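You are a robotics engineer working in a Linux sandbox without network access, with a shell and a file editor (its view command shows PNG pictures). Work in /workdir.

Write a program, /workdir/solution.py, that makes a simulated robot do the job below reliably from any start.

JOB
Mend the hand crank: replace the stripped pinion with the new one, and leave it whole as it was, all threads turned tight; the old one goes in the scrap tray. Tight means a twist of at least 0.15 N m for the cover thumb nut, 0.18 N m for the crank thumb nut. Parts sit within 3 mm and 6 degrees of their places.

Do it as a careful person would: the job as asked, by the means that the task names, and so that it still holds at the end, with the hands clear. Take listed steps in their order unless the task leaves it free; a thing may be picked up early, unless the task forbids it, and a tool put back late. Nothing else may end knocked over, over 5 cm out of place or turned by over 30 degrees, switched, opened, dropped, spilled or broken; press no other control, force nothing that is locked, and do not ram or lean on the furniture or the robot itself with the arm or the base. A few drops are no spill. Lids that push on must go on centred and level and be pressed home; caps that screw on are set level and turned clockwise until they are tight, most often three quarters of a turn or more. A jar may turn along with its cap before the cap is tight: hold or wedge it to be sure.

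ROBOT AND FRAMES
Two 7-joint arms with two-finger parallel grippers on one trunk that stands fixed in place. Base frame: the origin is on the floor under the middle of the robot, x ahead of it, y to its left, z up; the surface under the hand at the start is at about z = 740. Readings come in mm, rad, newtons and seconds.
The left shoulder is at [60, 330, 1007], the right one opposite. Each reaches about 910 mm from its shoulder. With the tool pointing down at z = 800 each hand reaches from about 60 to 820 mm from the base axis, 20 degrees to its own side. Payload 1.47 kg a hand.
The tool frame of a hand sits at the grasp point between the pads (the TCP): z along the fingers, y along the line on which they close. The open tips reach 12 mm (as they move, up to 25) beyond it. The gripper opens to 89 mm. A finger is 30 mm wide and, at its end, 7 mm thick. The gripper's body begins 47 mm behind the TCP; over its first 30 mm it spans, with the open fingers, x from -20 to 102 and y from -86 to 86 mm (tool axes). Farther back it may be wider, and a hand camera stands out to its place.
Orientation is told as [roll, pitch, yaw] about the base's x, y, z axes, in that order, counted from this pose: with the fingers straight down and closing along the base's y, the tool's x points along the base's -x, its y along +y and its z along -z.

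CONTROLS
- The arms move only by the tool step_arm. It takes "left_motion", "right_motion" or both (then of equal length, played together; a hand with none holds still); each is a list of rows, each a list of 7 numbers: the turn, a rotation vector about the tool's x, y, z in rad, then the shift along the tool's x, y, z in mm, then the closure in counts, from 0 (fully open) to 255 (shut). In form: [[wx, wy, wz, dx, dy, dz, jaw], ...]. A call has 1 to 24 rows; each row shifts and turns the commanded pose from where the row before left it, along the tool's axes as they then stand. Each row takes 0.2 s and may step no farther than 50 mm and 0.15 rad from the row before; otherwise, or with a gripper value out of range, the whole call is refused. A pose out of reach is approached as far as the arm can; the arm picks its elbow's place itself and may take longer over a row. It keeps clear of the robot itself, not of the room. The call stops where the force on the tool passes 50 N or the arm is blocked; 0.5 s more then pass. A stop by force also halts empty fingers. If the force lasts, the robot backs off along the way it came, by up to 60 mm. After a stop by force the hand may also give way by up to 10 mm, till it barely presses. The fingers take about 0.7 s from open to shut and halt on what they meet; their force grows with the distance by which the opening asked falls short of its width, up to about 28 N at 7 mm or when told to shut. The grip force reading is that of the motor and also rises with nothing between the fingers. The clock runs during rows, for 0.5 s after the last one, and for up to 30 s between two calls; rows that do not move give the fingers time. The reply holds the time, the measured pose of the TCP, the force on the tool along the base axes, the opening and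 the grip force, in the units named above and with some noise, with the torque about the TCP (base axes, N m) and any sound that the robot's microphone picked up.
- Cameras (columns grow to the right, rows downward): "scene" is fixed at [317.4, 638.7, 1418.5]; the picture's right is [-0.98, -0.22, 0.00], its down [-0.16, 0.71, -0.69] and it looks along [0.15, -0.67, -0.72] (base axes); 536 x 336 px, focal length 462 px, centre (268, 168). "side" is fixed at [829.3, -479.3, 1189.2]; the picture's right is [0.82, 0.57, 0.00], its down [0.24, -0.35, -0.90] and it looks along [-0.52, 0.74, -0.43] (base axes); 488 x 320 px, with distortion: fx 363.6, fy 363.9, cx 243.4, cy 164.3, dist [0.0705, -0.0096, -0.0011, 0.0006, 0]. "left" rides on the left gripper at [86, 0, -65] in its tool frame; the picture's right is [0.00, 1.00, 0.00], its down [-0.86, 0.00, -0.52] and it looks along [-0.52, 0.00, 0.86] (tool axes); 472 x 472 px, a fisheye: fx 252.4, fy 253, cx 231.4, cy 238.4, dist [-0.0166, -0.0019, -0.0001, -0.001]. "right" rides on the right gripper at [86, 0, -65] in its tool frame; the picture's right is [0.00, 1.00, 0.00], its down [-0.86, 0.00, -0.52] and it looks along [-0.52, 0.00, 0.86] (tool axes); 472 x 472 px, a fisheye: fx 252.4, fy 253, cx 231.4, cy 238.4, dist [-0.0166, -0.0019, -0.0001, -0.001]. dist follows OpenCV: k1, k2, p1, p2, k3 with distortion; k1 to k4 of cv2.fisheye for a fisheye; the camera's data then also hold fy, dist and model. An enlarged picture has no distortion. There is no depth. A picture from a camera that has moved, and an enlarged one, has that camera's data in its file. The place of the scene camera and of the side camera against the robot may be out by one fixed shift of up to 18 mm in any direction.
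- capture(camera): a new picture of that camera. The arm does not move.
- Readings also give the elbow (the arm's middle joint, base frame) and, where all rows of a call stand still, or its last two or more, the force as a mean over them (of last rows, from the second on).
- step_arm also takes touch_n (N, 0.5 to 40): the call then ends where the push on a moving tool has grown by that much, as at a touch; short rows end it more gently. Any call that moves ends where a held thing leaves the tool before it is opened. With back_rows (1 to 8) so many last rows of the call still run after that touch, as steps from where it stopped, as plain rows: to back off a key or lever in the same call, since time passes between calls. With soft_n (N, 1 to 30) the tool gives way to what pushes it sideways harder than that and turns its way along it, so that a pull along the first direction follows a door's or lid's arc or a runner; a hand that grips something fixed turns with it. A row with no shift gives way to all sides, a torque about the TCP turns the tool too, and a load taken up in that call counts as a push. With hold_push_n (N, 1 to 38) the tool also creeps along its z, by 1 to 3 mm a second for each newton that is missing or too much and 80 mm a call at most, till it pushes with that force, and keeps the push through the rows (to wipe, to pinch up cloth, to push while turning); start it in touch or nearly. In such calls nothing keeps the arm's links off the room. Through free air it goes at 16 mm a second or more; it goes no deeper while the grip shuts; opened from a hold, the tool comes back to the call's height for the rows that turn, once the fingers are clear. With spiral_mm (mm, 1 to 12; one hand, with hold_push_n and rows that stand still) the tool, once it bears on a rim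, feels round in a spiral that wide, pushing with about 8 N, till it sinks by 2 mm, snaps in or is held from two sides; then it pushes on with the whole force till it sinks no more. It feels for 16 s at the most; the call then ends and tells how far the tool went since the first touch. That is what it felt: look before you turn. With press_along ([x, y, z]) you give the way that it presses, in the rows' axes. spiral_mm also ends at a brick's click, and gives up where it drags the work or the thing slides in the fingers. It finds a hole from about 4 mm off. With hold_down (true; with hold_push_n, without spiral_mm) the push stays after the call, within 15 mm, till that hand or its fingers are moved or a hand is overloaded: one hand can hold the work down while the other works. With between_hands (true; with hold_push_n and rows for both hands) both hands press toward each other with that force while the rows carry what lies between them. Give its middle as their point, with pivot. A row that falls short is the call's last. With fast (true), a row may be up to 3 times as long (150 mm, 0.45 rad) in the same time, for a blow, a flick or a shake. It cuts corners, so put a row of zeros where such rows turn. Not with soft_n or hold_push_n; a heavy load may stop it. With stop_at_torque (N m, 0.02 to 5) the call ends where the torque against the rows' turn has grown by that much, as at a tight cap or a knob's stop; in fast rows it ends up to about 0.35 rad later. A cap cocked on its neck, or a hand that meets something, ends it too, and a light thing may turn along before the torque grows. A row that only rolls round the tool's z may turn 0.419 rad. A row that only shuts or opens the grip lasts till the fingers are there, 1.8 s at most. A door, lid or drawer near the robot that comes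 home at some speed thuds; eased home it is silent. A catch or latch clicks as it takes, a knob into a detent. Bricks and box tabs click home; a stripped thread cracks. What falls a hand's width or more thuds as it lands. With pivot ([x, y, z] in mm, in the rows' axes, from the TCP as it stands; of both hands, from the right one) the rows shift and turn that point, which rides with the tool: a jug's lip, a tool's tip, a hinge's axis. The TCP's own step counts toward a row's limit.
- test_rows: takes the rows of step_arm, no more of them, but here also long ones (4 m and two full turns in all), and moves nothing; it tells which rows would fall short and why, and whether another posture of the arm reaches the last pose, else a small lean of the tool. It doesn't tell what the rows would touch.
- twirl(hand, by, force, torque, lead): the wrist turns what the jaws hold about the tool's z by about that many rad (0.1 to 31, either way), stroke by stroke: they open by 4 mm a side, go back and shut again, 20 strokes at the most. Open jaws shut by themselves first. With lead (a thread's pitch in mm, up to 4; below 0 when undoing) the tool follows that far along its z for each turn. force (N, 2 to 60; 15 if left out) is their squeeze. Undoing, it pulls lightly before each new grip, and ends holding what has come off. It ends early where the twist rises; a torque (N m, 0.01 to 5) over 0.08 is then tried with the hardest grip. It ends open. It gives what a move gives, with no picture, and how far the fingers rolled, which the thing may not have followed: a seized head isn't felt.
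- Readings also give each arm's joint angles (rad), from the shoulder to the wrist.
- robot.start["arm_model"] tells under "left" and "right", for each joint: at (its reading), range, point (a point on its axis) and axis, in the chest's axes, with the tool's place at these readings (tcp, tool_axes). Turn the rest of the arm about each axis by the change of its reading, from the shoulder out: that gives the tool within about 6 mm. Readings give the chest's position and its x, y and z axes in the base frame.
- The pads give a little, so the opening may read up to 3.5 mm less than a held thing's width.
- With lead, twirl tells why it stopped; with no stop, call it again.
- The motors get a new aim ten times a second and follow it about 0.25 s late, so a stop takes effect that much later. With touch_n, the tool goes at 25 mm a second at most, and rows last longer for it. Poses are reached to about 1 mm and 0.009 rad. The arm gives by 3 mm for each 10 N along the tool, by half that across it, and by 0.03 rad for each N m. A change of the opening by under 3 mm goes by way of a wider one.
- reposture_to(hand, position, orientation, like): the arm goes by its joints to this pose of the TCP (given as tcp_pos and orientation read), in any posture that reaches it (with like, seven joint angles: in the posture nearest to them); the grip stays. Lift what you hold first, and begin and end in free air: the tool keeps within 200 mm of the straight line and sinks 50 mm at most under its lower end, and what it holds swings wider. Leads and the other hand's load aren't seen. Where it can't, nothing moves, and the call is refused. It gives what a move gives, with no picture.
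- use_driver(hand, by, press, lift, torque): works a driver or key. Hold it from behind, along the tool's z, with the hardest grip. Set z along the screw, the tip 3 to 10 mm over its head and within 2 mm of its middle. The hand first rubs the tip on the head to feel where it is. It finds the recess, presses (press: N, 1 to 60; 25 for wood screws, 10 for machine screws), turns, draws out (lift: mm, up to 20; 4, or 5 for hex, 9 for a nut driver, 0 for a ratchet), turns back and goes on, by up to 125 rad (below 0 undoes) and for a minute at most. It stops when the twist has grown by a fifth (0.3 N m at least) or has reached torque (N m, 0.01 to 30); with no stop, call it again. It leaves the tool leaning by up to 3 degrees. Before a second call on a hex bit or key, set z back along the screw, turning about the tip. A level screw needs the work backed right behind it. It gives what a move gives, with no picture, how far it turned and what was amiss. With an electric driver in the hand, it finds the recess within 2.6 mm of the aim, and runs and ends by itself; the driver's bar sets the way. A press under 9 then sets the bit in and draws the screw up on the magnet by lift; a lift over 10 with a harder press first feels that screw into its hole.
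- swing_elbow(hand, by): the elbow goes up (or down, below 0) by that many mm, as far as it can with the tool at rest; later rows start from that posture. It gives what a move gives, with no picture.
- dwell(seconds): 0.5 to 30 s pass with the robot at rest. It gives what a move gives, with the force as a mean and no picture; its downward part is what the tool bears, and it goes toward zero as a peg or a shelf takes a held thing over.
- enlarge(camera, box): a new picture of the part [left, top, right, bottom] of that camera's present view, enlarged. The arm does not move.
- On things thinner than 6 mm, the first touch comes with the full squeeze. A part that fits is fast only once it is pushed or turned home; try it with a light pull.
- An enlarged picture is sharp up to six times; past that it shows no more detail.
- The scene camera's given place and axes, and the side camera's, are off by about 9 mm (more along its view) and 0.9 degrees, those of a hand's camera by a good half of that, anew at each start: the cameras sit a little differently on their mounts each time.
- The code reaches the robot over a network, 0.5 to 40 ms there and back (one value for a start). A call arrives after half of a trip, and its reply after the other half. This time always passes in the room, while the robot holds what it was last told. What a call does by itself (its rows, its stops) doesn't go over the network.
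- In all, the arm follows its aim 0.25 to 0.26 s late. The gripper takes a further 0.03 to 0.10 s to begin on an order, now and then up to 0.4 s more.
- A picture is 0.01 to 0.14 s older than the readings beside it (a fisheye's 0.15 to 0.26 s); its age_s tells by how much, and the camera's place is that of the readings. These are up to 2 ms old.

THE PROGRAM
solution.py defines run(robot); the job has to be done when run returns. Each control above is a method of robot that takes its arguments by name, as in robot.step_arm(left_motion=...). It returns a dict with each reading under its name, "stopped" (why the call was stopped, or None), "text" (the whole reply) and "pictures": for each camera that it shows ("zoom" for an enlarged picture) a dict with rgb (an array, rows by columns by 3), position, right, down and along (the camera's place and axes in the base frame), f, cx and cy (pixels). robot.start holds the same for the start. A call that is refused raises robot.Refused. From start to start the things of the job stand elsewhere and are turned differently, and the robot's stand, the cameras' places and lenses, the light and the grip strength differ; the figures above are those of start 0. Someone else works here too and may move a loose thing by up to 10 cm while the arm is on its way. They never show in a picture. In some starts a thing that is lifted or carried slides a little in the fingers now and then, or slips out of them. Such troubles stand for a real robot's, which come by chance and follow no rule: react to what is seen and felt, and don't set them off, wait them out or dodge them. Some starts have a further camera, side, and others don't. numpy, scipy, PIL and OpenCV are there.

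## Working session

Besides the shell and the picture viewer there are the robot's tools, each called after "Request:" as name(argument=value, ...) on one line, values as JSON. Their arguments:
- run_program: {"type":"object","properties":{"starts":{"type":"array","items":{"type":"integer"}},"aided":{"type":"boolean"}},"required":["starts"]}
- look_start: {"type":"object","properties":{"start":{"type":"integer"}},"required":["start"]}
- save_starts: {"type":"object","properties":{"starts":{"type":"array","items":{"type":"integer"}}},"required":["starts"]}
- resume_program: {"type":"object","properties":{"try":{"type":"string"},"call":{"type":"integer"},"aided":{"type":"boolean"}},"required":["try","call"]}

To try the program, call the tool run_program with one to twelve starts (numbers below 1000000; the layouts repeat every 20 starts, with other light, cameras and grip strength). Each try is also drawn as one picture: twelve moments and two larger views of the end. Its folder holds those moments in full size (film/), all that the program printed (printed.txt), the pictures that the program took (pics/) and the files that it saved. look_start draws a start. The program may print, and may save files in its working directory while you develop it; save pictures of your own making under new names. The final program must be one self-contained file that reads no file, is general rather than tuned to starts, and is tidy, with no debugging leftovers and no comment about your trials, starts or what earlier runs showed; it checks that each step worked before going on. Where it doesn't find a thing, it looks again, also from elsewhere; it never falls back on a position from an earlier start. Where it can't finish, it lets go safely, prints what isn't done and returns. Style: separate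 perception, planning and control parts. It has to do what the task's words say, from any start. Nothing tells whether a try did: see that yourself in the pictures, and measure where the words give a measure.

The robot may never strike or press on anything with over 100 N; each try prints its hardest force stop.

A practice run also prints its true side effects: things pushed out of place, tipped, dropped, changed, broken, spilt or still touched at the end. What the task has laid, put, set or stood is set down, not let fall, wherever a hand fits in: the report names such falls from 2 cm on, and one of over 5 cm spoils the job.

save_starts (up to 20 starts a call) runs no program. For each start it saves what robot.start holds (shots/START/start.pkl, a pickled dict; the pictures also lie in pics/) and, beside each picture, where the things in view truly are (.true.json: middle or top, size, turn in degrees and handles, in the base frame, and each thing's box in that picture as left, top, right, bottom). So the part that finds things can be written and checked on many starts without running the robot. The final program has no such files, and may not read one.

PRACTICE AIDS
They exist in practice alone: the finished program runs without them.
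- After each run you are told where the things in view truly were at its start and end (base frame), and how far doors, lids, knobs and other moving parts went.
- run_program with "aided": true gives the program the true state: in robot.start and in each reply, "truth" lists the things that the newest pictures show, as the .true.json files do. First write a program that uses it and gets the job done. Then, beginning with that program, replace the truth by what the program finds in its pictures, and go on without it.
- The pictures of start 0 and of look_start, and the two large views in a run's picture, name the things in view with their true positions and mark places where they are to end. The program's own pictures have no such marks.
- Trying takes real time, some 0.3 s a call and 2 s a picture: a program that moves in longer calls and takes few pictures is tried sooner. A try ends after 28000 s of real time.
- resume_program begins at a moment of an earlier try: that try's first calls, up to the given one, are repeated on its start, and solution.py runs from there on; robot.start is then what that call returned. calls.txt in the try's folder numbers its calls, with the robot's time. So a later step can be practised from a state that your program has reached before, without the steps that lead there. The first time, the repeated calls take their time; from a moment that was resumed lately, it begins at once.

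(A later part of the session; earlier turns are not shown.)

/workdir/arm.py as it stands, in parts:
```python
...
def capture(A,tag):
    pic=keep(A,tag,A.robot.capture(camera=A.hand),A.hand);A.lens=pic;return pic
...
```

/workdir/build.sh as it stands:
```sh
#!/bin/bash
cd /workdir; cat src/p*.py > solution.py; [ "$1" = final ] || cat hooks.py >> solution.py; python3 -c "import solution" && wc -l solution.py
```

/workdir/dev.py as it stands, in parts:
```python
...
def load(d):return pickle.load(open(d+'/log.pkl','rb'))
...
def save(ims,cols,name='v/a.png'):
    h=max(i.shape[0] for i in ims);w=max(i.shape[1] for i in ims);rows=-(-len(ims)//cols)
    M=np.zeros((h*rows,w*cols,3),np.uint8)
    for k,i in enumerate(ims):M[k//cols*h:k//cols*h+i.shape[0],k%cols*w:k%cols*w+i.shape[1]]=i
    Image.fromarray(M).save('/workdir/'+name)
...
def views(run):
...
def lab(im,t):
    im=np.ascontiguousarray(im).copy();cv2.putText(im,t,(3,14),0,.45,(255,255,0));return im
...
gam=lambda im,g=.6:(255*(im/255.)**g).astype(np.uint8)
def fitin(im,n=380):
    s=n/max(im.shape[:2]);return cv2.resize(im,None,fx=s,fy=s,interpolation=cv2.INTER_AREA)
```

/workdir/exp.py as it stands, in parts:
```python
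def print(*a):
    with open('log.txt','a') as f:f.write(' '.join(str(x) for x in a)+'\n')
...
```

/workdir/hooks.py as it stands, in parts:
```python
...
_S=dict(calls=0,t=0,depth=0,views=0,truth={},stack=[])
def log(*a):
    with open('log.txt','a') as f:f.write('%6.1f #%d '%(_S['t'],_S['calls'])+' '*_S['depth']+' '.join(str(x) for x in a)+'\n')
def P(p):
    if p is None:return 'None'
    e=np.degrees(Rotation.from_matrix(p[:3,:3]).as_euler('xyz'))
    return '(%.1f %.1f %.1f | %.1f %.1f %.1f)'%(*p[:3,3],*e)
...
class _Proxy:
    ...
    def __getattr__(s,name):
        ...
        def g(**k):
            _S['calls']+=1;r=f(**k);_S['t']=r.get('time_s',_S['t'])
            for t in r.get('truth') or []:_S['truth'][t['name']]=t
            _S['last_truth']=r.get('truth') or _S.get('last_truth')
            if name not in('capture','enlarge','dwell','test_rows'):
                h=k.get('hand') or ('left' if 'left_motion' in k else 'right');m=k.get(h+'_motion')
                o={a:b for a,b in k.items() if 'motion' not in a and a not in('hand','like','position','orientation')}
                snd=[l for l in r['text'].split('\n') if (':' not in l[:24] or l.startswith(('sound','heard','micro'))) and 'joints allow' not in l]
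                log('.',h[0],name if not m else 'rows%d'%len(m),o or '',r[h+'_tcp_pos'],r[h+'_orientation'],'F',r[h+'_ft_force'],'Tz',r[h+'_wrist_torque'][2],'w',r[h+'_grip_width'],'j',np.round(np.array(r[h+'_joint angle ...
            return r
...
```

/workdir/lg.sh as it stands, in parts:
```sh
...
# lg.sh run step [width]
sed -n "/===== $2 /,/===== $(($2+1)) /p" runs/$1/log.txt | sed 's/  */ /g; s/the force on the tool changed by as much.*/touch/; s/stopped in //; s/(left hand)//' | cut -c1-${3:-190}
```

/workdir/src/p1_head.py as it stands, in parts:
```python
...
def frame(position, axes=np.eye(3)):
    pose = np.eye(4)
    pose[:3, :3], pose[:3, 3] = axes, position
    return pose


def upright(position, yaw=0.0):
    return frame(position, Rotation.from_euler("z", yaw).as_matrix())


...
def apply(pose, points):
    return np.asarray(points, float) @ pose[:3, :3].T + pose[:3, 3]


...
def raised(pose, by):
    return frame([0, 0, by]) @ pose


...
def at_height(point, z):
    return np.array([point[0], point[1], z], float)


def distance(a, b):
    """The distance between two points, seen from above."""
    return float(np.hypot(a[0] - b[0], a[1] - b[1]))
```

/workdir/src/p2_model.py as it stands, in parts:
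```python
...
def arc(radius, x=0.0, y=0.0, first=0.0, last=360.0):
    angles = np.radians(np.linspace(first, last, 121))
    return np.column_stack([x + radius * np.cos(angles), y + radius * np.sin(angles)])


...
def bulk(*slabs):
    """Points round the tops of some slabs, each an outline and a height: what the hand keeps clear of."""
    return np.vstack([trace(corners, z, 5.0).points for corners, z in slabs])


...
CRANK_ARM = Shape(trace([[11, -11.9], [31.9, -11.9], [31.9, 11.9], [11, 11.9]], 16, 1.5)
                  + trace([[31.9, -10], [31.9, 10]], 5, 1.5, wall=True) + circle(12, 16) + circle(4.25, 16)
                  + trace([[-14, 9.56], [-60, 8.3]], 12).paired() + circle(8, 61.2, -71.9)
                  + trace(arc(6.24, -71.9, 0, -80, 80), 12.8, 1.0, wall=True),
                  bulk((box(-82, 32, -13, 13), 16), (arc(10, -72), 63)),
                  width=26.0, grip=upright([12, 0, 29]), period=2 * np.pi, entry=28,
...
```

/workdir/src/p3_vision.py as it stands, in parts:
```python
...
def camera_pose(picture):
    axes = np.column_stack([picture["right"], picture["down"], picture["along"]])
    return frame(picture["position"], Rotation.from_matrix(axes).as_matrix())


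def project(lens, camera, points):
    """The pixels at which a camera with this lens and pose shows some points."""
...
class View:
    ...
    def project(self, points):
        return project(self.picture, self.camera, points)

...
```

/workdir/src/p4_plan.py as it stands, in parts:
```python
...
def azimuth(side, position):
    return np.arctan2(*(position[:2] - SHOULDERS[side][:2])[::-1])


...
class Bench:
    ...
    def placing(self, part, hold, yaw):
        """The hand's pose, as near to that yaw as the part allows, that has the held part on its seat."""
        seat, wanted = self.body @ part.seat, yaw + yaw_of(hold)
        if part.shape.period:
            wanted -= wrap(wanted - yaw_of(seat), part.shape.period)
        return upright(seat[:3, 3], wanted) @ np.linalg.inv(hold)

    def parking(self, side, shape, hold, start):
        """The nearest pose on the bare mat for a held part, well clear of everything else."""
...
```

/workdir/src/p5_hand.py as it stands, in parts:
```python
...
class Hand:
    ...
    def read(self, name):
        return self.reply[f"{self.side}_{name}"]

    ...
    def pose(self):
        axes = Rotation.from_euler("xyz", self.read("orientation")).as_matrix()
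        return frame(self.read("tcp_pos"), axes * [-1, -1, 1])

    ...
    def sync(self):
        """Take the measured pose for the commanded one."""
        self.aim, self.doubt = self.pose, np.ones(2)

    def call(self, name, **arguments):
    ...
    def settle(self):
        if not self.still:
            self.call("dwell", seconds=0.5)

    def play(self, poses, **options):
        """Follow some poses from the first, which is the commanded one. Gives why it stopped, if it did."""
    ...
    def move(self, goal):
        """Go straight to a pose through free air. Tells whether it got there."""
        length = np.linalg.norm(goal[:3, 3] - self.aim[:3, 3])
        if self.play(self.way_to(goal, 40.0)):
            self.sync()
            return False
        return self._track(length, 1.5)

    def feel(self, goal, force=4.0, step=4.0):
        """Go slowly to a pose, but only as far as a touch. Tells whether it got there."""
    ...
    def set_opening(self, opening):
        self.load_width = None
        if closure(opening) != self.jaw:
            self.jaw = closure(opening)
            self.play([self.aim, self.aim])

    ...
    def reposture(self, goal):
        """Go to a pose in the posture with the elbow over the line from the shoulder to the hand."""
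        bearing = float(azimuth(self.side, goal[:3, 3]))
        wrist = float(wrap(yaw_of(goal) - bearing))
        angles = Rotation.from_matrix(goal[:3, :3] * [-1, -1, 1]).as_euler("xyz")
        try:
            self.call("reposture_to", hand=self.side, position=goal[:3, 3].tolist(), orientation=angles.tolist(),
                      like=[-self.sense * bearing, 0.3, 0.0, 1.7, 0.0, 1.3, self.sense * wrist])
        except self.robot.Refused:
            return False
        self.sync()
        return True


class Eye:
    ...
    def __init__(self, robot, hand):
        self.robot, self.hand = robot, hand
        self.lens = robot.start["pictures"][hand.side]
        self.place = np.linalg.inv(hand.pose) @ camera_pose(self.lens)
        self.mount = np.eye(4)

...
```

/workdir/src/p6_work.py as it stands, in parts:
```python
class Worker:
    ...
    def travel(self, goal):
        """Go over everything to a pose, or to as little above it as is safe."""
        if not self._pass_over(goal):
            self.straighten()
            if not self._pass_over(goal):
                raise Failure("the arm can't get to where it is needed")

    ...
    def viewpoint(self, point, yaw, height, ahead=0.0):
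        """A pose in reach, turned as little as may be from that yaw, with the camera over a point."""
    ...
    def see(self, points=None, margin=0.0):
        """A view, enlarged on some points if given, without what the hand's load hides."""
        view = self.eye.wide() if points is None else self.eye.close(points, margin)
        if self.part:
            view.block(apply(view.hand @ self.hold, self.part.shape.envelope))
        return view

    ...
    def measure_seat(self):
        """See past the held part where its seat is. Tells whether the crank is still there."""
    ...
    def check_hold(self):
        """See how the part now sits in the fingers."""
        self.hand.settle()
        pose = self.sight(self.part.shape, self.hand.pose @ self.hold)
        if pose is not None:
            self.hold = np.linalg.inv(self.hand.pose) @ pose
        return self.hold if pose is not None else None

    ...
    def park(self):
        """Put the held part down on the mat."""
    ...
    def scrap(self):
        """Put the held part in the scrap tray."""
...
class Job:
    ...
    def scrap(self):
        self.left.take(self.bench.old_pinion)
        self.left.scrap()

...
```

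```bash
cd /workdir; cat > exp1.py <<'EOF'
w=job.left;b=job.bench;h=w.hand
def show(part):
    back=h.aim
    h.move(raised(h.aim,1000-h.aim[2,3]));top=h.aim
    out=[]
    for k,(pitch,yaw) in enumerate(((-2.2,1.57),(-0.85,1.57),(-1.57,0.3))):
        goal=frame([400,400,1130],Rotation.from_euler('yz',[pitch,yaw]).as_matrix())
        ang=Rotation.from_matrix(goal[:3,:3]*[-1,-1,1]).as_euler('xyz')
        try:h.call('reposture_to',hand='left',position=goal[:3,3].tolist(),orientation=ang.tolist())
        except h.robot.Refused as e:log('EXP refused',e);continue
        h.sync();h.settle()
        pic=h.robot.capture(camera='scene')['pictures']['scene']
        p=h.pose@w.hold
        c=project(pic,camera_pose(pic),apply(p,[part.shape.bulk[:,0].mean(),0,10]));r=max(part.shape.radius*1.4,36)
        bx=[int(max(c[0]-r,0)),int(max(c[1]-r,0)),int(min(c[0]+r,535)),int(min(c[1]+r,335))]
        log('EXP box',bx,P(h.pose))
        try:z=h.robot.enlarge(camera='scene',box=bx)['pictures']['zoom']
        except h.robot.Refused as e:z=pic
        out.append((dict(z),p))
    _pk.dump(out,open('under_%s.pkl'%part.name.replace(' ','_'),'wb'))
    h.reposture(top)
for part in (b.crank_nut,b.crank_arm,b.cover_nuts[0],b.cover_nuts[1],b.cover,b.old_pinion):
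    (w.unscrew if part.shape.lead else w.take)(part)
    yaw=w.yaw
    if part is not b.cover_nuts[1]:
        w.travel(raised(b.placing(part,w.hold,yaw),part.shape.entry+22))
        w.check_hold();w.measure_seat()
        for dx,dy in [(-2.2,0),(-1,2),(-1,-0.7)] if _os.getcwd()[-2:]!='27' else []:
            w.check_hold();hold=w.hold
            mouth=raised(b.placing(part,w.hold,yaw),part.shape.entry)@frame([dx,dy,0])
            h.feel(raised(mouth,4),15,step=4.0);h.feel(raised(mouth,-6.5),5.0,1.0)
            z0=h.pose[2,3]-mouth[2,3];t0=h.reply['time_s']
            h.play([h.aim]*3,hold_push_n=8,spiral_mm=3.0,press_along=(h.aim[2,:3]*[1,-1,1]).round(3).tolist())
            h.sync()
            rel=np.linalg.inv(mouth@frame([-dx,-dy,0]))@h.pose
            txt=h.reply['stopped'];t1=h.reply['time_s'];F=h.read('ft_force')
            w.check_hold()
            log('EXP spiral',part.name,dx,dy,'z0 %.1f'%z0,P(rel),F,'t %.1f'%(t1-t0),P(np.linalg.inv(hold)@w.hold),txt)
            h.feel(raised(h.aim,mouth[2,3]+6-h.aim[2,3]),15)
        if _os.getcwd()[-2:]=='27':show(part)
    if part is not b.old_pinion:w.park()
w.scrap()
EOF
./build.sh
```

```text
1459 solution.py
```

Request:
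run_program(starts=[26,27])

```text
start 26: the program ran to its end; ended at 463 s after 213 calls; force stops 0; side effects: hc arm is still touched; picture: runs/022_start26/film.png
truly, at the start (base frame, mm): hand crank body middle [531.0, 192.0, 796.0], turned -122.0 degrees; new pinion middle [367.0, -40.0, 760.0], turned 161.0 degrees; gear cover middle [525.0, 182.0, 793.0], turned -122.0 degrees; crank arm middle [545.0, 214.0, 843.0], turned -122.0 degrees; cover thumb nut middle [472.0, 175.0, 806.0], turned -122.0 degrees; cover thumb nut middle [541.0, 132.0, 806.0], turned -122.0 degrees; crank thumb nut middle [531.0, 193.0, 835.0], turned -122.0 degrees; scrap top [497.0, -83.0, 756.0], turned 138.0 degrees; scrap tray middle [497.0, -83.0, 763.0], turned 138.0 degrees; hand crank board middle [475.0, 140.0, 755.0], turned -90.0 degrees; blue shorts middle [646.0, -395.0, 771.0]
truly, at the end (base frame, mm): hand crank body middle [529.0, 194.0, 796.0], turned -121.0 degrees; large gear middle [530.0, 195.0, 795.0], turned -121.0 degrees; new pinion middle [367.0, -40.0, 760.0], turned 161.0 degrees; gear cover middle [523.0, 184.0, 793.0], turned -121.0 degrees; crank arm middle [415.0, -154.0, 813.0], turned 148.0 degrees; cover thumb nut middle [471.0, 176.0, 806.0], turned -121.0 degrees; cover thumb nut middle [542.0, 135.0, 806.0], turned -121.0 degrees; crank thumb nut middle [434.0, 253.0, 759.0], turned 101.0 degrees; scrap top [497.0, -83.0, 756.0], turned 138.0 degrees; scrap tray middle [497.0, -83.0, 763.0], turned 138.0 degrees; hand crank board middle [475.0, 140.0, 755.0], turned -90.0 degrees; folded blue shorts middle [420.0, -572.0, 763.0], turned -90.0 degrees; folded blue shorts middle [406.0, -581.0, 747.0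], turned -91.0 degrees; blue shorts middle [646.0, -395.0, 771.0]; grey mending basket middle [660.0, -394.0, 770.0], turned -90.0 degrees
Stopped: the crank arm can't be put down. Not done: exp.

start 27: the program ran to its end; ended at 218 s after 164 calls; force stops 0; side effects: hc arm is still touched; picture: runs/022_start27/film.png
truly, at the start (base frame, mm): hand crank body middle [631.0, 141.0, 796.0], turned -96.0 degrees; new pinion middle [696.0, 261.0, 760.0], turned -60.0 degrees; gear cover middle [629.0, 130.0, 793.0], turned -95.0 degrees; crank arm middle [633.0, 167.0, 843.0], turned -96.0 degrees; cover thumb nut middle [585.0, 101.0, 806.0], turned -96.0 degrees; cover thumb nut middle [667.0, 93.0, 806.0], turned -96.0 degrees; crank thumb nut middle [631.0, 142.0, 835.0], turned -96.0 degrees; scrap top [505.0, -50.0, 756.0], turned -90.0 degrees; scrap tray middle [505.0, -50.0, 763.0], turned -90.0 degrees; hand crank board middle [575.0, 240.0, 755.0], turned -90.0 degrees
truly, at the end (base frame, mm): hand crank body middle [630.0, 142.0, 796.0], turned -95.0 degrees; large gear middle [630.0, 142.0, 795.0], turned -95.0 degrees; new pinion middle [696.0, 261.0, 760.0], turned -60.0 degrees; gear cover middle [629.0, 130.0, 793.0], turned -95.0 degrees; crank arm middle [512.0, 320.0, 910.0], turned -173.0 degrees; cover thumb nut middle [585.0, 101.0, 806.0], turned -95.0 degrees; cover thumb nut middle [667.0, 93.0, 806.0], turned -95.0 degrees; crank thumb nut middle [512.0, 149.0, 759.0], turned 122.0 degrees; scrap top [505.0, -50.0, 756.0], turned -90.0 degrees; hand crank board middle [575.0, 240.0, 755.0], turned -90.0 degrees; folded blue shorts middle [520.0, -472.0, 763.0], turned -90.0 degrees; folded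 blue shorts middle [506.0, -480.0, 747.0], turned -91.0 degrees; scrap tray middle [505.0, -50.0, 763.0], turned -90.0 degrees; hand crank leaflet middle [878.0, 229.0, 873.0], turned -79.0 degrees
Stopped: the arm can't get to where it is needed. Not done: exp.
```

```bash
cd /workdir; for s in 26 27; do grep -h EXP runs/022_start$s/log.txt | sed 's/  */ /g; s/(left hand)//' | cut -c1-330; echo; done; grep -A14 "EXP spiral crank arm -1 -0.7" runs/022_start26/log.txt | sed 's/  */ /g' | cut -c1-220;  tail -12 runs/022_start27/log.txt | sed 's/  */ /g'| cut -c1-240; cat > t7.py <<'EOF'
exec(open('/workdir/dev.py').read())
ims=[]
for f in sorted(glob.glob('runs/022_start27/under_*.pkl')):
    for z,p in pickle.load(open(f,'rb')):ims.append(gam(fitin(z['rgb'],360),.7))
save(ims,3)
EOF
python3 t7.py
```

```text
 164.3 #116 EXP spiral crank thumb nut -2.2 0 z0 -0.5 (-0.4 0.1 -5.4 | 0.5 0.0 -0.3) [-0.7, 0.3, 0.8] t 9.1 (0.3 0.2 0.8 | 0.0 -0.3 -0.0) stopped in row 2 : it sank and bears again, or is held from two sides; the commanded pose is now the measured one
 182.3 #124 EXP spiral crank thumb nut -1 2 z0 -5.0 (2.5 0.4 -5.8 | -0.0 1.2 -1.7) [-0.1, -0.4, 1.2] t 11.0 (-0.4 -0.1 1.1 | 0.0 -1.5 -0.0) stopped in row 2 : it sank and bears again, or is held from two sides; the commanded pose is now the measured one
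 198.0 #132 EXP spiral crank thumb nut -1 -0.7 z0 -0.6 (2.8 0.0 -5.4 | -0.7 0.4 -0.6) [-0.5, -0.4, 1.0] t 9.4 (0.1 0.3 0.5 | 0.0 -0.6 -0.0) stopped in row 2 : it sank and bears again, or is held from two sides; the commanded pose is now the measured one
 240.8 #167 EXP spiral crank arm -2.2 0 z0 0.2 (-0.8 -0.0 -7.0 | 0.2 -0.2 -0.1) [0.7, -1.2, 0.9] t 2.6 (1.6 -0.0 0.5 | 0.1 -15.3 0.0) stopped in row 2 : it sank and bears again, or is held from two sides; the commanded pose is now the measured one
 263.1 #175 EXP spiral crank arm -1 2 z0 -1.1 (-29.6 -0.6 -49.5 | 0.5 -0.7 -0.8) [-0.2, 0.8, 0.5] t 10.4 (-4.1 6.0 -3.3 | -0.3 -25.9 -1.0) stopped in row 2 : it sank and bears again, or is held from two sides; the commanded pose is now the measured one
 327.6 #183 EXP spiral crank arm -1 -0.7 z0 1.0 (-58.2 0.5 -56.6 | 0.0 0.0 -0.1) [-0.2, -0.2, -1.5] t 12.5 (0.0 0.0 0.0 | 0.0 0.0 0.0) None

 151.6 #110 EXP refused it found no way there; nothing moved
 154.7 #113 EXP box [108, 0, 180, 15] (399.8 400.1 1129.9 | 0.1 -48.7 90.1)
 158.6 #117 EXP box [118, 0, 190, 9] (400.1 399.9 1129.8 | 0.6 -89.8 16.6)
 196.8 #148 EXP refused it found no way there; nothing moved
 201.4 #151 EXP box [35, 0, 266, 121] (400.0 399.6 1130.0 | 0.1 -49.0 89.6)
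 207.7 #155 EXP box [44, 0, 276, 113] (399.9 400.0 1129.7 | -33.7 -89.8 50.9)

 327.6 #183 EXP spiral crank arm -1 -0.7 z0 1.0 (-58.2 0.5 -56.6 | 0.0 0.0 -0.1) [-0.2, -0.2, -1.5] t 12.5 (0.0 0.0 0.0 | 0.0 0.0 0.0) None
 341.5 #184 . l rows2 {'touch_n': 15} [549.5, 241.7, 863.0] [-0.021, -0.78, 1.068] F [-0.4, -0.2, -0.8] Tz -0.01 w 25.6 j [ 0.79 0.26 -0.36 -0.95] 
 341.5 #184 > park 
 341.5 #184 < parking left CRANK_ARM (-11.0 5.8 -33.2 | 0.3 -44.7 -1.7) = (533.0 352.0 752.1 | 0.0 0.0 -120.9)
 341.5 #184 > set_down (533.0 352.0 752.1 | 0.0 0.0 -120.9)
 342.6 #185 . l rows2 [549.1, 240.8, 904.1] [-0.019, -0.78, 1.068] F [0.5, 0.0, -1.4] Tz -0.01 w 25.6 j [ 0.8 0.18 -0.35 -1.02] 
 343.9 #186 . l rows3 [511.9, 329.9, 905.2] [-0.014, -0.707, 1.067] F [0.2, -0.9, -0.6] Tz 0.01 w 25.6 j [ 0.69 -0.05 -0.43 -1.11] 
 344.6 #187 . l rows1 [512.4, 329.3, 869.7] [-0.019, -0.707, 1.068] F [1.2, 0.4, -1.0] Tz -0.04 w 25.6 j [ 0.67 0.04 -0.44 -1.02] 
 345.7 #189 < fit_gripped v40 CRANK_ARM (531.9 353.1 850.9 | -0.1 -4.3 -120. = [(510.9 327.2 844.0 | 0.6 -5.3 -120.0) 0.48]
 366.4 #190 . l rows12 {'touch_n': 4.0} [512.6, 327.8, 780.9] [-0.019, -0.71, 1.068] F [-1.0, 0.0, 0.5] Tz 0.01 w 25.6 j [ 0.64 0.3 -0.44 -0.77] STOP stopped in row 12 (left hand): the force on the tool changed by as muc
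 367.9 #191 . l rows4 {'touch_n': 10} [512.0, 327.0, 804.9] [-0.018, -0.705, 1.066] F [1.1, 0.1, -1.0] Tz -0.02 w 25.6 j [ 0.64 0.22 -0.43 -0.84] 
 367.9 #191 < set_down = False
 367.9 #191 < parking left CRANK_ARM (-11.0 5.8 -33.2 | 0.3 -44.7 -1.7) = (473.0 392.0 752.1 | 0.0 0.0 -120.9)
 367.9 #191 > set_down (473.0 392.0 752.1 | 0.0 0.0 -120.9)
 369.4 #192 . l rows3 [513.0, 329.7, 920.6] [-0.017, -0.705, 1.068] F [0.1, 0.9, -1.2] Tz 0.02 w 25.6 j [ 0.65 -0.08 -0.39 -1.14] 
 207.7 #157 < parking left CRANK_ARM (-10.9 -0.4 -28.7 | 0.0 -6.1 -0.3) = (491.0 309.0 752.1 | 0.0 0.0 -160.7)
 207.7 #157 > set_down (491.0 309.0 752.1 | 0.0 0.0 -160.7)
 213.3 #158 . l rows24 [465.4, 323.8, 879.0] [0.08, 0.286, -0.257] F [0.2, 0.9, -0.5] Tz 0.04 w 26.2 j [-2.98 -0.62 3.05 -0.16] 
 214.2 #159 . l rows6 [466.4, 322.6, 867.7] [0.103, 0.227, -0.161] F [-0.1, -0.3, -1.3] Tz -0.01 w 26.2 j [-2.97 -0.6 3.03 -0.07] left hand out of reach, approached as far as the arm can: row 2 (row 2: joint 3, 5 at its end (1 is at the sho
 215.1 #160 . l rows6 [467.9, 321.0, 859.6] [0.124, 0.181, -0.079] F [0.8, -0.7, -1.3] Tz 0.01 w 26.2 j [-2.96 -0.58 3.02 0.02] left hand out of reach, approached as far as the arm can: row 2 (row 2: joint 3, 5 at its end (1 is at the shoul
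 215.1 #160 > straighten 
 216.5 #161 . l rows4 [468.8, 323.7, 1008.3] [0.122, 0.181, -0.079] F [-1.0, 0.1, -2.3] Tz -0.01 w 26.2 j [-2.95 -0.46 2.99 -0.03] 
 217.4 #163 . l rows5 [470.7, 320.0, 959.1] [0.129, 0.126, 0.028] F [0.0, -0.9, -1.3] Tz 0.03 w 26.2 j [-2.95 -0.45 3.01 0.1 ] left hand out of reach, approached as far as the arm can: row 2 (row 2: joint 3, 5 at its end (1 is at the should
 218.3 #164 . l rows4 [472.5, 314.7, 912.3] [0.122, 0.055, 0.122] F [0.2, -0.1, -1.1] Tz 0.0 w 26.2 j [-2.94 -0.44 3.02 0.23] left hand out of reach, approached as far as the arm can: row 2 (row 2: joint 3, 5 at its end (1 is at the shoulde
 218.3 #164 !! set_down Failure the arm can't get to where it is needed
 218.3 #164 !! park Failure the arm can't get to where it is needed
 218.3 #164 END cpu 17
```

View /workdir/v/a.png

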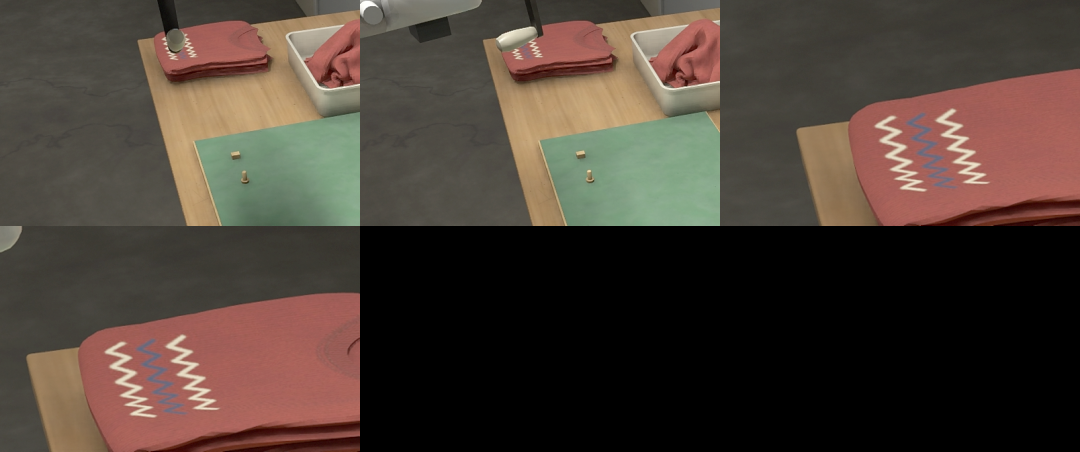

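```bash
cd /workdir; cat > exp1.py <<'EOF'
w=job.left;b=job.bench;h=w.hand
rng=np.random.default_rng(int(_os.getcwd().split('start')[-1]))
def plain():
    h.reposture(upright([430,300,1000]))
def show(part):
    h.move(raised(h.aim,1000-h.aim[2,3]));plain()
    out=[];pic=h.robot.capture(camera='scene')['pictures']['scene'];cam=camera_pose(pic)
    at=apply(cam,[0,0,(cam[2,3]-1060)/-cam[2,2]]);toward=np.arctan2(-cam[1,2],-cam[0,2])
    for k,(pitch,yaw) in enumerate(((-1.9,toward),(-1.57,toward),(-1.0,toward+1.3))):
        goal=frame(at,Rotation.from_euler('yz',[pitch,yaw]).as_matrix())
        ang=Rotation.from_matrix(goal[:3,:3]*[-1,-1,1]).as_euler('xyz')
        try:h.call('reposture_to',hand='left',position=goal[:3,3].tolist(),orientation=ang.tolist())
        except h.robot.Refused as e:log('EXP refused',e);continue
        h.sync();h.settle()
        p=h.pose@w.hold
        c=project(pic,cam,apply(p,[part.shape.bulk[:,0].mean(),0,10]));r=max(part.shape.radius*1.1,30)
        bx=[int(max(c[0]-r,0)),int(max(c[1]-r,0)),int(min(c[0]+r,535)),int(min(c[1]+r,335))]
        try:z=h.robot.enlarge(camera='scene',box=bx)['pictures']['zoom']
        except h.robot.Refused as e:z=pic
        out.append((dict(z),p))
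    _pk.dump(out,open('under_%s.pkl'%part.name.replace(' ','_'),'wb'))
    plain()
def drop(part):
    place=b.parking('left',CRANK_ARM if part.shape.radius<30 else part.shape,w.hold,upright([520,b.low[1]+400+rng.uniform(-250,250),900]))
    yaw=azimuth('left',place[:3,3])+rng.uniform(-.5,.5)
    w.travel(upright(place[:3,3]+[0,0,200],yaw))
    h.move(frame(place[:3,3]+[0,0,80+part.shape.radius*.7],Rotation.from_euler('yz',[-rng.uniform(1.0,1.45),yaw]).as_matrix())@frame([0,0,25]))
    h.set_opening(88);w.part=w.hold=None;part.held=False;part.loose=place
    h.move(raised(h.aim,120));h.move(upright(h.aim[:3,3],yaw))
    _S['stack'].append('drop:'+part.name)
    mid=place[:3,3]
    for turn,ahead in((0,0),(0,110),(1.2,90),(-1.2,90)):
        w.travel(w.viewpoint(mid,yaw+turn,210,ahead));w.see(np.array([mid+[0,0,10]]),95)
    _S['stack'].pop()
    t=[t for t in _S['last_truth'] if t['name']==part.name]
    if t:part.loose=upright(at_height(min((x['middle'] for x in t),key=lambda m:distance(m,mid)),b.floor))
    b.clutter=np.vstack([b.clutter,apply(part.loose,bulk((arc(part.shape.radius*.8),25)))])
for part in (b.crank_nut,b.crank_arm,b.cover_nuts[0],b.cover_nuts[1],b.cover,b.old_pinion,b.new_pinion):
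    (w.unscrew if part.shape.lead else w.take)(part)
    if _os.getcwd()[-2:]=='26' and part is not b.cover_nuts[1]:show(part)
    drop(part)
EOF
./build.sh; python3 - <<'EOF'
import json,glob
print(open(sorted(glob.glob('/workdir/shots/0/pics/*.true.json')+glob.glob('/workdir/shots/0/*.true.json'))[0]).read()[:500])
EOF
```

```text
1459 solution.py
{"time_s": 0.0, "things": [{"name": "hand crank body", "centre": [464.0, 231.0, 796.0], "size": [168.0, 100.0, 88.0], "yaw": -64.0, "tilt": 0, "foot_top_z": [752.0, 840.0], "box": [150, 166, 255, 249]}, {"name": "new pinion", "centre": [500.0, 78.0, 760.0], "size": [24.0, 24.0, 16.0], "yaw": 137.0, "tilt": 0, "foot_top_z": [752.0, 768.0], "box": [119, 215, 135, 231]}, {"name": "gear cover", "centre": [469.0, 221.0, 793.0], "size": [109.0, 99.0, 34.0], "yaw": -64.0, "tilt": 0, "foot_top_z": [776.
```

Request:
run_program(starts=[26,21,27], aided=true)

```text
start 26: the program ran to its end; ended at 195 s after 135 calls; force stops 0; side effects: none; picture: runs/023_start26/film.png
truly, at the start (base frame, mm): hand crank body middle [531.0, 192.0, 796.0], turned -122.0 degrees; new pinion middle [367.0, -40.0, 760.0], turned 161.0 degrees; gear cover middle [525.0, 182.0, 793.0], turned -122.0 degrees; crank arm middle [545.0, 214.0, 843.0], turned -122.0 degrees; cover thumb nut middle [472.0, 175.0, 806.0], turned -122.0 degrees; cover thumb nut middle [541.0, 132.0, 806.0], turned -122.0 degrees; crank thumb nut middle [531.0, 193.0, 835.0], turned -122.0 degrees; scrap top [497.0, -83.0, 756.0], turned 138.0 degrees; scrap tray middle [497.0, -83.0, 763.0], turned 138.0 degrees; hand crank board middle [475.0, 140.0, 755.0], turned -90.0 degrees; blue shorts middle [646.0, -395.0, 771.0]
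truly, at the end (base frame, mm): hand crank body middle [531.0, 192.0, 796.0], turned -122.0 degrees; new pinion middle [367.0, -40.0, 760.0], turned 161.0 degrees; gear cover middle [525.0, 183.0, 793.0], turned -122.0 degrees; crank arm middle [545.0, 216.0, 842.0], turned -122.0 degrees; cover thumb nut middle [472.0, 176.0, 806.0], turned -122.0 degrees; cover thumb nut middle [541.0, 132.0, 806.0], turned -122.0 degrees; crank thumb nut middle [463.0, 44.0, 759.0], turned -102.0 degrees; scrap top [497.0, -83.0, 756.0], turned 138.0 degrees; hand crank board middle [475.0, 140.0, 755.0], turned -90.0 degrees; scrap tray middle [497.0, -83.0, 763.0], turned 138.0 degrees; folded blue shorts middle [420.0, -572.0, 763.0], turned -90.0 degrees; folded blue shorts middle [406.0, -581.0, 747.0], turned -91.0 degrees; hand crank leaflet middle [781.0, 135.0, 873.0], turned -94.0 degrees
Traceback (most recent call last):
  File "solution.py", line 1457, in run
    try:_run0(_Proxy(robot))
        ~~~~~^^^^^^^^^^^^^^^
  File "solution.py", line 1357, in run
    step()
    ~~~~^^
  File "solution.py", line 1437, in e
    _S['step']=99;exec(open('/workdir/'+CFG['exp']).read(),dict(globals(),job=job))
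                  ~~~~^^^^^^^^^^^^^^^^^^^^^^^^^^^^^^^^^^^^^^^^^^^^^^^^^^^^^^^^^^^^^
  File "<string>", line 41, in <module>
  File "<string>", line 36, in drop
  File "<string>", line 36, in <genexpr>
KeyError: 'middle'

start 21: the program ran to its end; ended at 179 s after 121 calls; force stops 0; side effects: none; picture: runs/023_start21/film.png
truly, at the start (base frame, mm): hand crank body middle [344.0, 102.0, 796.0], turned -74.0 degrees; new pinion middle [527.0, 5.0, 760.0], turned -40.0 degrees; gear cover middle [348.0, 91.0, 793.0], turned -74.0 degrees; crank arm middle [337.0, 127.0, 843.0], turned -74.0 degrees; cover thumb nut middle [317.0, 47.0, 806.0], turned -74.0 degrees; cover thumb nut middle [396.0, 70.0, 806.0], turned -74.0 degrees; crank thumb nut middle [344.0, 103.0, 835.0], turned -74.0 degrees; scrap top [370.0, -106.0, 756.0], turned -86.0 degrees; scrap tray middle [370.0, -106.0, 763.0], turned -86.0 degrees; hand crank board middle [425.0, 90.0, 755.0], turned -90.0 degrees; hand crank leaflet middle [727.0, 93.0, 873.0], turned -98.0 degrees; blue shorts middle [596.0, -445.0, 771.0]; grey mending basket middle [610.0, -444.0, 770.0], turned -90.0 degrees
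truly, at the end (base frame, mm): hand crank body middle [345.0, 102.0, 796.0], turned -74.0 degrees; new pinion middle [527.0, 5.0, 760.0], turned -40.0 degrees; gear cover middle [348.0, 91.0, 793.0], turned -74.0 degrees; crank arm middle [337.0, 128.0, 842.0], turned -74.0 degrees; cover thumb nut middle [318.0, 47.0, 806.0], turned -74.0 degrees; cover thumb nut middle [396.0, 70.0, 806.0], turned -74.0 degrees; crank thumb nut middle [498.0, 232.0, 766.0], turned -94.0 degrees; scrap top [370.0, -106.0, 756.0], turned -86.0 degrees; hand crank board middle [425.0, 90.0, 755.0], turned -90.0 degrees; hand crank leaflet middle [727.0, 93.0, 873.0], turned -98.0 degrees; folded blue shorts middle [370.0, -622.0, 763.0], turned -90.0 degrees; folded blue shorts middle [356.0, -631.0, 747.0], turned -91.0 degrees; scrap tray middle [370.0, -106.0, 763.0], turned -86.0 degrees; blue shorts middle [596.0, -445.0, 771.0]; red t-shirt middle [615.0, 625.0, 776.0]; cream mending basket middle [610.0, 624.0, 770.0], turned -90.0 degrees
Traceback (most recent call last):
  File "solution.py", line 1457, in run
    try:_run0(_Proxy(robot))
        ~~~~~^^^^^^^^^^^^^^^
  File "solution.py", line 1357, in run
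    step()
    ~~~~^^
  File "solution.py", line 1437, in e
    _S['step']=99;exec(open('/workdir/'+CFG['exp']).read(),dict(globals(),job=job))
                  ~~~~^^^^^^^^^^^^^^^^^^^^^^^^^^^^^^^^^^^^^^^^^^^^^^^^^^^^^^^^^^^^^
  File "<string>", line 41, in <module>
  File "<string>", line 36, in drop
  File "<string>", line 36, in <genexpr>
KeyError: 'middle'

start 27: the program ran to its end; ended at 182 s after 121 calls; force stops 0; side effects: none; picture: runs/023_start27/film.png
truly, at the start (base frame, mm): hand crank body middle [631.0, 141.0, 796.0], turned -96.0 degrees; new pinion middle [696.0, 261.0, 760.0], turned -60.0 degrees; gear cover middle [629.0, 130.0, 793.0], turned -95.0 degrees; crank arm middle [633.0, 167.0, 843.0], turned -96.0 degrees; cover thumb nut middle [585.0, 101.0, 806.0], turned -96.0 degrees; cover thumb nut middle [667.0, 93.0, 806.0], turned -96.0 degrees; crank thumb nut middle [631.0, 142.0, 835.0], turned -96.0 degrees; scrap top [505.0, -50.0, 756.0], turned -90.0 degrees; scrap tray middle [505.0, -50.0, 763.0], turned -90.0 degrees; hand crank board middle [575.0, 240.0, 755.0], turned -90.0 degrees
truly, at the end (base frame, mm): hand crank body middle [630.0, 142.0, 796.0], turned -95.0 degrees; new pinion middle [696.0, 261.0, 760.0], turned -60.0 degrees; gear cover middle [629.0, 130.0, 793.0], turned -95.0 degrees; crank arm middle [633.0, 169.0, 842.0], turned -95.0 degrees; cover thumb nut middle [585.0, 101.0, 806.0], turned -95.0 degrees; cover thumb nut middle [667.0, 93.0, 806.0], turned -95.0 degrees; crank thumb nut middle [542.0, 348.0, 759.0], turned -32.0 degrees; scrap top [505.0, -50.0, 756.0], turned -90.0 degrees; hand crank board middle [575.0, 240.0, 755.0], turned -90.0 degrees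; hand crank leaflet middle [878.0, 229.0, 873.0], turned -79.0 degrees; folded blue shorts middle [520.0, -472.0, 763.0], turned -90.0 degrees; folded blue shorts middle [506.0, -480.0, 747.0], turned -91.0 degrees; scrap tray middle [505.0, -50.0, 763.0], turned -90.0 degrees
Traceback (most recent call last):
  File "solution.py", line 1457, in run
    try:_run0(_Proxy(robot))
        ~~~~~^^^^^^^^^^^^^^^
  File "solution.py", line 1357, in run
    step()
    ~~~~^^
  File "solution.py", line 1437, in e
    _S['step']=99;exec(open('/workdir/'+CFG['exp']).read(),dict(globals(),job=job))
                  ~~~~^^^^^^^^^^^^^^^^^^^^^^^^^^^^^^^^^^^^^^^^^^^^^^^^^^^^^^^^^^^^^
  File "<string>", line 41, in <module>
  File "<string>", line 36, in drop
  File "<string>", line 36, in <genexpr>
KeyError: 'middle'
```

```bash
cd /workdir; sed -i "s/x\['middle'\]/x['centre']/" exp1.py; python3 - <<'EOF'
s=open('/workdir/exp1.py').read()
s=s.replace("    h.set_opening(88);w.part","    finish(part,place,yaw)\ndef finish(part,place,yaw):\n    h.set_opening(88);w.part")
s=s.replace("""    (w.unscrew if part.shape.lead else w.take)(part)
    if _os.getcwd()[-2:]=='26' and part is not b.cover_nuts[1]:show(part)
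    drop(part)""","""    try:
        (w.unscrew if part.shape.lead else w.take)(part)
        if _os.getcwd()[-2:]=='26' and part is not b.cover_nuts[1]:show(part)
        drop(part)
    except Lost:finish(part,upright(at_height(h.pose[:3,3],b.floor)),azimuth('left',h.pose[:3,3]))""")
open('/workdir/exp1.py','w').write(s)
EOF
```

```text
(no output)
```

Request:
run_program(starts=[26,21,27], aided=true)

```text
start 26: the program ran to its end; ended at 399 s after 320 calls; force stops 0; side effects: none; picture: runs/024_start26/film.png
truly, at the start (base frame, mm): hand crank body middle [531.0, 192.0, 796.0], turned -122.0 degrees; new pinion middle [367.0, -40.0, 760.0], turned 161.0 degrees; gear cover middle [525.0, 182.0, 793.0], turned -122.0 degrees; crank arm middle [545.0, 214.0, 843.0], turned -122.0 degrees; cover thumb nut middle [472.0, 175.0, 806.0], turned -122.0 degrees; cover thumb nut middle [541.0, 132.0, 806.0], turned -122.0 degrees; crank thumb nut middle [531.0, 193.0, 835.0], turned -122.0 degrees; scrap top [497.0, -83.0, 756.0], turned 138.0 degrees; scrap tray middle [497.0, -83.0, 763.0], turned 138.0 degrees; hand crank board middle [475.0, 140.0, 755.0], turned -90.0 degrees; blue shorts middle [646.0, -395.0, 771.0]
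truly, at the end (base frame, mm): hand crank body middle [530.0, 192.0, 796.0], turned -123.0 degrees; large gear middle [530.0, 193.0, 795.0], turned -122.0 degrees; new pinion middle [367.0, -40.0, 760.0], turned 161.0 degrees; gear cover middle [524.0, 183.0, 793.0], turned -123.0 degrees; crank arm middle [487.0, 398.0, 765.0], turned 82.0 degrees; cover thumb nut middle [471.0, 177.0, 806.0], turned -122.0 degrees; cover thumb nut middle [540.0, 132.0, 810.0], turned 47.0 degrees; crank thumb nut middle [463.0, 43.0, 759.0], turned -105.0 degrees; scrap top [497.0, -83.0, 756.0], turned 138.0 degrees; hand crank board middle [475.0, 140.0, 755.0], turned -90.0 degrees; hand crank leaflet middle [781.0, 135.0, 873.0], turned -94.0 degrees; scrap tray middle [497.0, -83.0, 763.0], turned 138.0 degrees; folded blue shorts middle [420.0, -572.0, 763.0], turned -90.0 degrees; folded blue shorts middle [406.0, -581.0, 747.0], turned -91.0 degrees
Stopped: the cover thumb nut doesn't come off. Not done: exp.

start 21: the program ran to its end; ended at 209 s after 144 calls; force stops 0; side effects: hc arm is still touched; picture: runs/024_start21/film.png
truly, at the start (base frame, mm): hand crank body middle [344.0, 102.0, 796.0], turned -74.0 degrees; new pinion middle [527.0, 5.0, 760.0], turned -40.0 degrees; gear cover middle [348.0, 91.0, 793.0], turned -74.0 degrees; crank arm middle [337.0, 127.0, 843.0], turned -74.0 degrees; cover thumb nut middle [317.0, 47.0, 806.0], turned -74.0 degrees; cover thumb nut middle [396.0, 70.0, 806.0], turned -74.0 degrees; crank thumb nut middle [344.0, 103.0, 835.0], turned -74.0 degrees; scrap top [370.0, -106.0, 756.0], turned -86.0 degrees; scrap tray middle [370.0, -106.0, 763.0], turned -86.0 degrees; hand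 crank board middle [425.0, 90.0, 755.0], turned -90.0 degrees; hand crank leaflet middle [727.0, 93.0, 873.0], turned -98.0 degrees; blue shorts middle [596.0, -445.0, 771.0]; grey mending basket middle [610.0, -444.0, 770.0], turned -90.0 degrees
truly, at the end (base frame, mm): hand crank body middle [345.0, 102.0, 796.0], turned -74.0 degrees; large gear middle [344.0, 103.0, 795.0], turned -74.0 degrees; new pinion middle [527.0, 5.0, 760.0], turned -40.0 degrees; gear cover middle [348.0, 91.0, 793.0], turned -74.0 degrees; crank arm middle [452.0, 46.0, 949.0], turned 39.0 degrees; cover thumb nut middle [318.0, 47.0, 806.0], turned -74.0 degrees; cover thumb nut middle [396.0, 70.0, 806.0], turned -74.0 degrees; crank thumb nut middle [469.0, 244.0, 759.0], turned 165.0 degrees; scrap top [370.0, -106.0, 756.0], turned -86.0 degrees; hand crank board middle [425.0, 90.0, 755.0], turned -90.0 degrees; hand crank leaflet middle [727.0, 93.0, 873.0], turned -98.0 degrees; scrap tray middle [370.0, -106.0, 763.0], turned -86.0 degrees; folded blue shorts middle [370.0, -622.0, 763.0], turned -90.0 degrees; folded blue shorts middle [356.0, -631.0, 747.0], turned -91.0 degrees; blue shorts middle [596.0, -445.0, 771.0]; grey mending basket middle [610.0, -444.0, 770.0], turned -90.0 degrees
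Stopped: the arm can't get to where it is needed. Not done: exp.

start 27: the program ran to its end; ended at 582 s after 414 calls; force stops 0; side effects: hc old was dropped, not set down; picture: runs/024_start27/film.png
truly, at the start (base frame, mm): hand crank body middle [631.0, 141.0, 796.0], turned -96.0 degrees; new pinion middle [696.0, 261.0, 760.0], turned -60.0 degrees; gear cover middle [629.0, 130.0, 793.0], turned -95.0 degrees; crank arm middle [633.0, 167.0, 843.0], turned -96.0 degrees; cover thumb nut middle [585.0, 101.0, 806.0], turned -96.0 degrees; cover thumb nut middle [667.0, 93.0, 806.0], turned -96.0 degrees; crank thumb nut middle [631.0, 142.0, 835.0], turned -96.0 degrees; scrap top [505.0, -50.0, 756.0], turned -90.0 degrees; scrap tray middle [505.0, -50.0, 763.0], turned -90.0 degrees; hand crank board middle [575.0, 240.0, 755.0], turned -90.0 degrees
truly, at the end (base frame, mm): hand crank body middle [630.0, 141.0, 796.0], turned -95.0 degrees; large gear middle [630.0, 142.0, 795.0], turned -95.0 degrees; new pinion middle [605.0, 367.0, 764.0], turned 94.0 degrees; gear cover middle [617.0, 551.0, 769.0], turned 42.0 degrees; crank arm middle [580.0, 260.0, 782.0], turned 17.0 degrees; cover thumb nut middle [600.0, 428.0, 759.0], turned 26.0 degrees; cover thumb nut middle [479.0, 83.0, 759.0], turned -36.0 degrees; crank thumb nut middle [543.0, 347.0, 759.0], turned -24.0 degrees; stripped pinion middle [459.0, 345.0, 764.0], turned 105.0 degrees; scrap top [505.0, -50.0, 756.0], turned -90.0 degrees; hand crank board middle [575.0, 240.0, 755.0], turned -90.0 degrees; hand crank leaflet middle [878.0, 229.0, 873.0], turned -79.0 degrees; folded blue shorts middle [520.0, -472.0, 763.0], turned -90.0 degrees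; folded blue shorts middle [506.0, -480.0, 747.0], turned -91.0 degrees; red t-shirt middle [765.0, 776.0, 776.0]; cream mending basket middle [760.0, 774.0, 770.0], turned -90.0 degrees
```

```bash
cd /workdir; grep -n "free_turn" runs/024_start26/log.txt | tail -1; tail -9 runs/024_start26/log.txt | sed 's/  */ /g'| cut -c1-200; tail -9 runs/024_start21/log.txt | sed 's/  */ /g'| cut -c1-240;  cat > t7.py <<'EOF'
exec(open('/workdir/dev.py').read())
ims=[]
for f in sorted(glob.glob('runs/024_start26/under_*.pkl')):
    for z,p in pickle.load(open(f,'rb')):ims.append(gam(fitin(z['rgb'],300),.7))
for r in('024_start26','024_start21','024_start27'):
    V=views(r);ids=[i for i,v in V.items() if v.tag=='drop']
    for i in ids[1::4]:ims.append(lab(gam(fitin(V[i].picture['rgb'],300),.8),r[-2:]+' %d %s'%(i,V[i].d['stack'][0][5:])))
save(ims,5)
EOF
python3 t7.py
```

```text
178: 254.0 #176  < free_turn left cover thumb nut = [-2.99 2.21]
 394.6 #316 . l rows13 {'fast': True} [540.8, 132.7, 832.9] [0.002, 0.004, 0.325] F [2.8, -2.6, -0.7] Tz -0.02 w 25.0 j [ 1.48 1.64 -1.8 3.06] left hand out of reach, approached as far as the arm can:
 394.6 #316 > lift cover thumb nut (540.5 132.9 804.0 | 0.0 0.0 126.8) 8 4
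 396.1 #317 . l rows9 {'touch_n': 4} [540.8, 132.7, 832.9] [0.002, 0.004, 0.326] F [-0.4, -2.2, -0.4] Tz 0.02 w 25.0 j [ 1.48 1.64 -1.8 3.06] STOP stopped in row 5 (left hand): the force on the tool c
 396.9 #318 . l rows1 {'touch_n': 20} [540.8, 132.8, 832.9] [0.002, 0.004, 0.325] F [3.6, -4.4, -0.6] Tz -0.02 w 25.0 j [ 1.49 1.64 -1.8 3.06] 
 396.9 #318 < lift = False
 398.3 #319 . l rows1 [540.8, 132.8, 832.8] [0.001, 0.003, 0.328] F [-0.3, -0.8, -0.4] Tz -0.01 w 32.1 j [ 1.49 1.64 -1.8 3.06] 
 399.0 #320 . l rows1 {'fast': False} [540.2, 135.4, 832.7] [0.002, 0.004, 0.157] F [0.1, 0.1, 0.1] Tz 0.0 w 32.1 j [ 1.49 1.63 -1.79 2.89] 
 399.0 #320 !! unscrew Failure the cover thumb nut doesn't come off
 399.0 #320 END cpu 23
 198.0 #137 . l rows1 [347.3, 91.6, 888.2] [0.002, 0.0, 1.847] F [-0.3, -0.4, -1.6] Tz 0.03 w 26.1 j [ 2.99 -0.45 -2.06 3. ] 
 201.4 #138 . l rows24 [398.5, 31.4, 908.1] [-0.004, 0.0, 0.068] F [0.9, 0.2, -2.1] Tz 0.01 w 26.1 j [ 3.06 -1.19 -1.51 1.66] left hand out of reach, approached as far as the arm can: row 14 (row 14: joint 1 at its end (1 is at the shoulder
 205.4 #139 . l rows17 [480.3, 91.9, 935.7] [0.005, 0.005, -2.264] F [-0.8, 0.4, -1.2] Tz -0.01 w 26.1 j [ 2.98 -1.07 -1.66 -1.04] 
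 206.4 #140 . l rows11 [482.4, 71.0, 937.7] [0.005, -0.004, -2.435] F [1.1, 0.6, -0.8] Tz -0.01 w 26.1 j [ 3.06 -1.16 -1.58 -1.18] left hand out of reach, approached as far as the arm can: row 2 (row 2: joint 1, 6 at its end (1 is at the sh
 206.4 #140 > straighten 
 207.1 #141 . l rows2 [482.2, 72.8, 949.5] [0.005, -0.003, -2.438] F [-0.3, -0.1, -1.8] Tz -0.01 w 26.1 j [ 3.07 -1.13 -1.6 -1.21] left hand out of reach, approached as far as the arm can: row 1 (row 1: joint 1, 6 at its end (1 is at the sh
 207.8 #143 . l rows10 [481.0, 71.4, 949.0] [0.014, 0.0, -2.449] F [-0.1, 0.2, -1.9] Tz 0.01 w 26.1 j [ 3.06 -1.12 -1.6 -1.21] left hand out of reach, approached as far as the arm can: row 1 (row 1: joint 1, 6 at its end (1 is at the should
 208.6 #144 . l rows10 [481.2, 69.6, 948.5] [0.014, 0.002, -2.464] F [-0.1, -0.3, -1.8] Tz 0.03 w 26.1 j [ 3.07 -1.13 -1.6 -1.22] left hand out of reach, approached as far as the arm can: row 1 (row 1: joint 1, 6 at its end (1 is at the sho
 208.6 #144 END cpu 19
```

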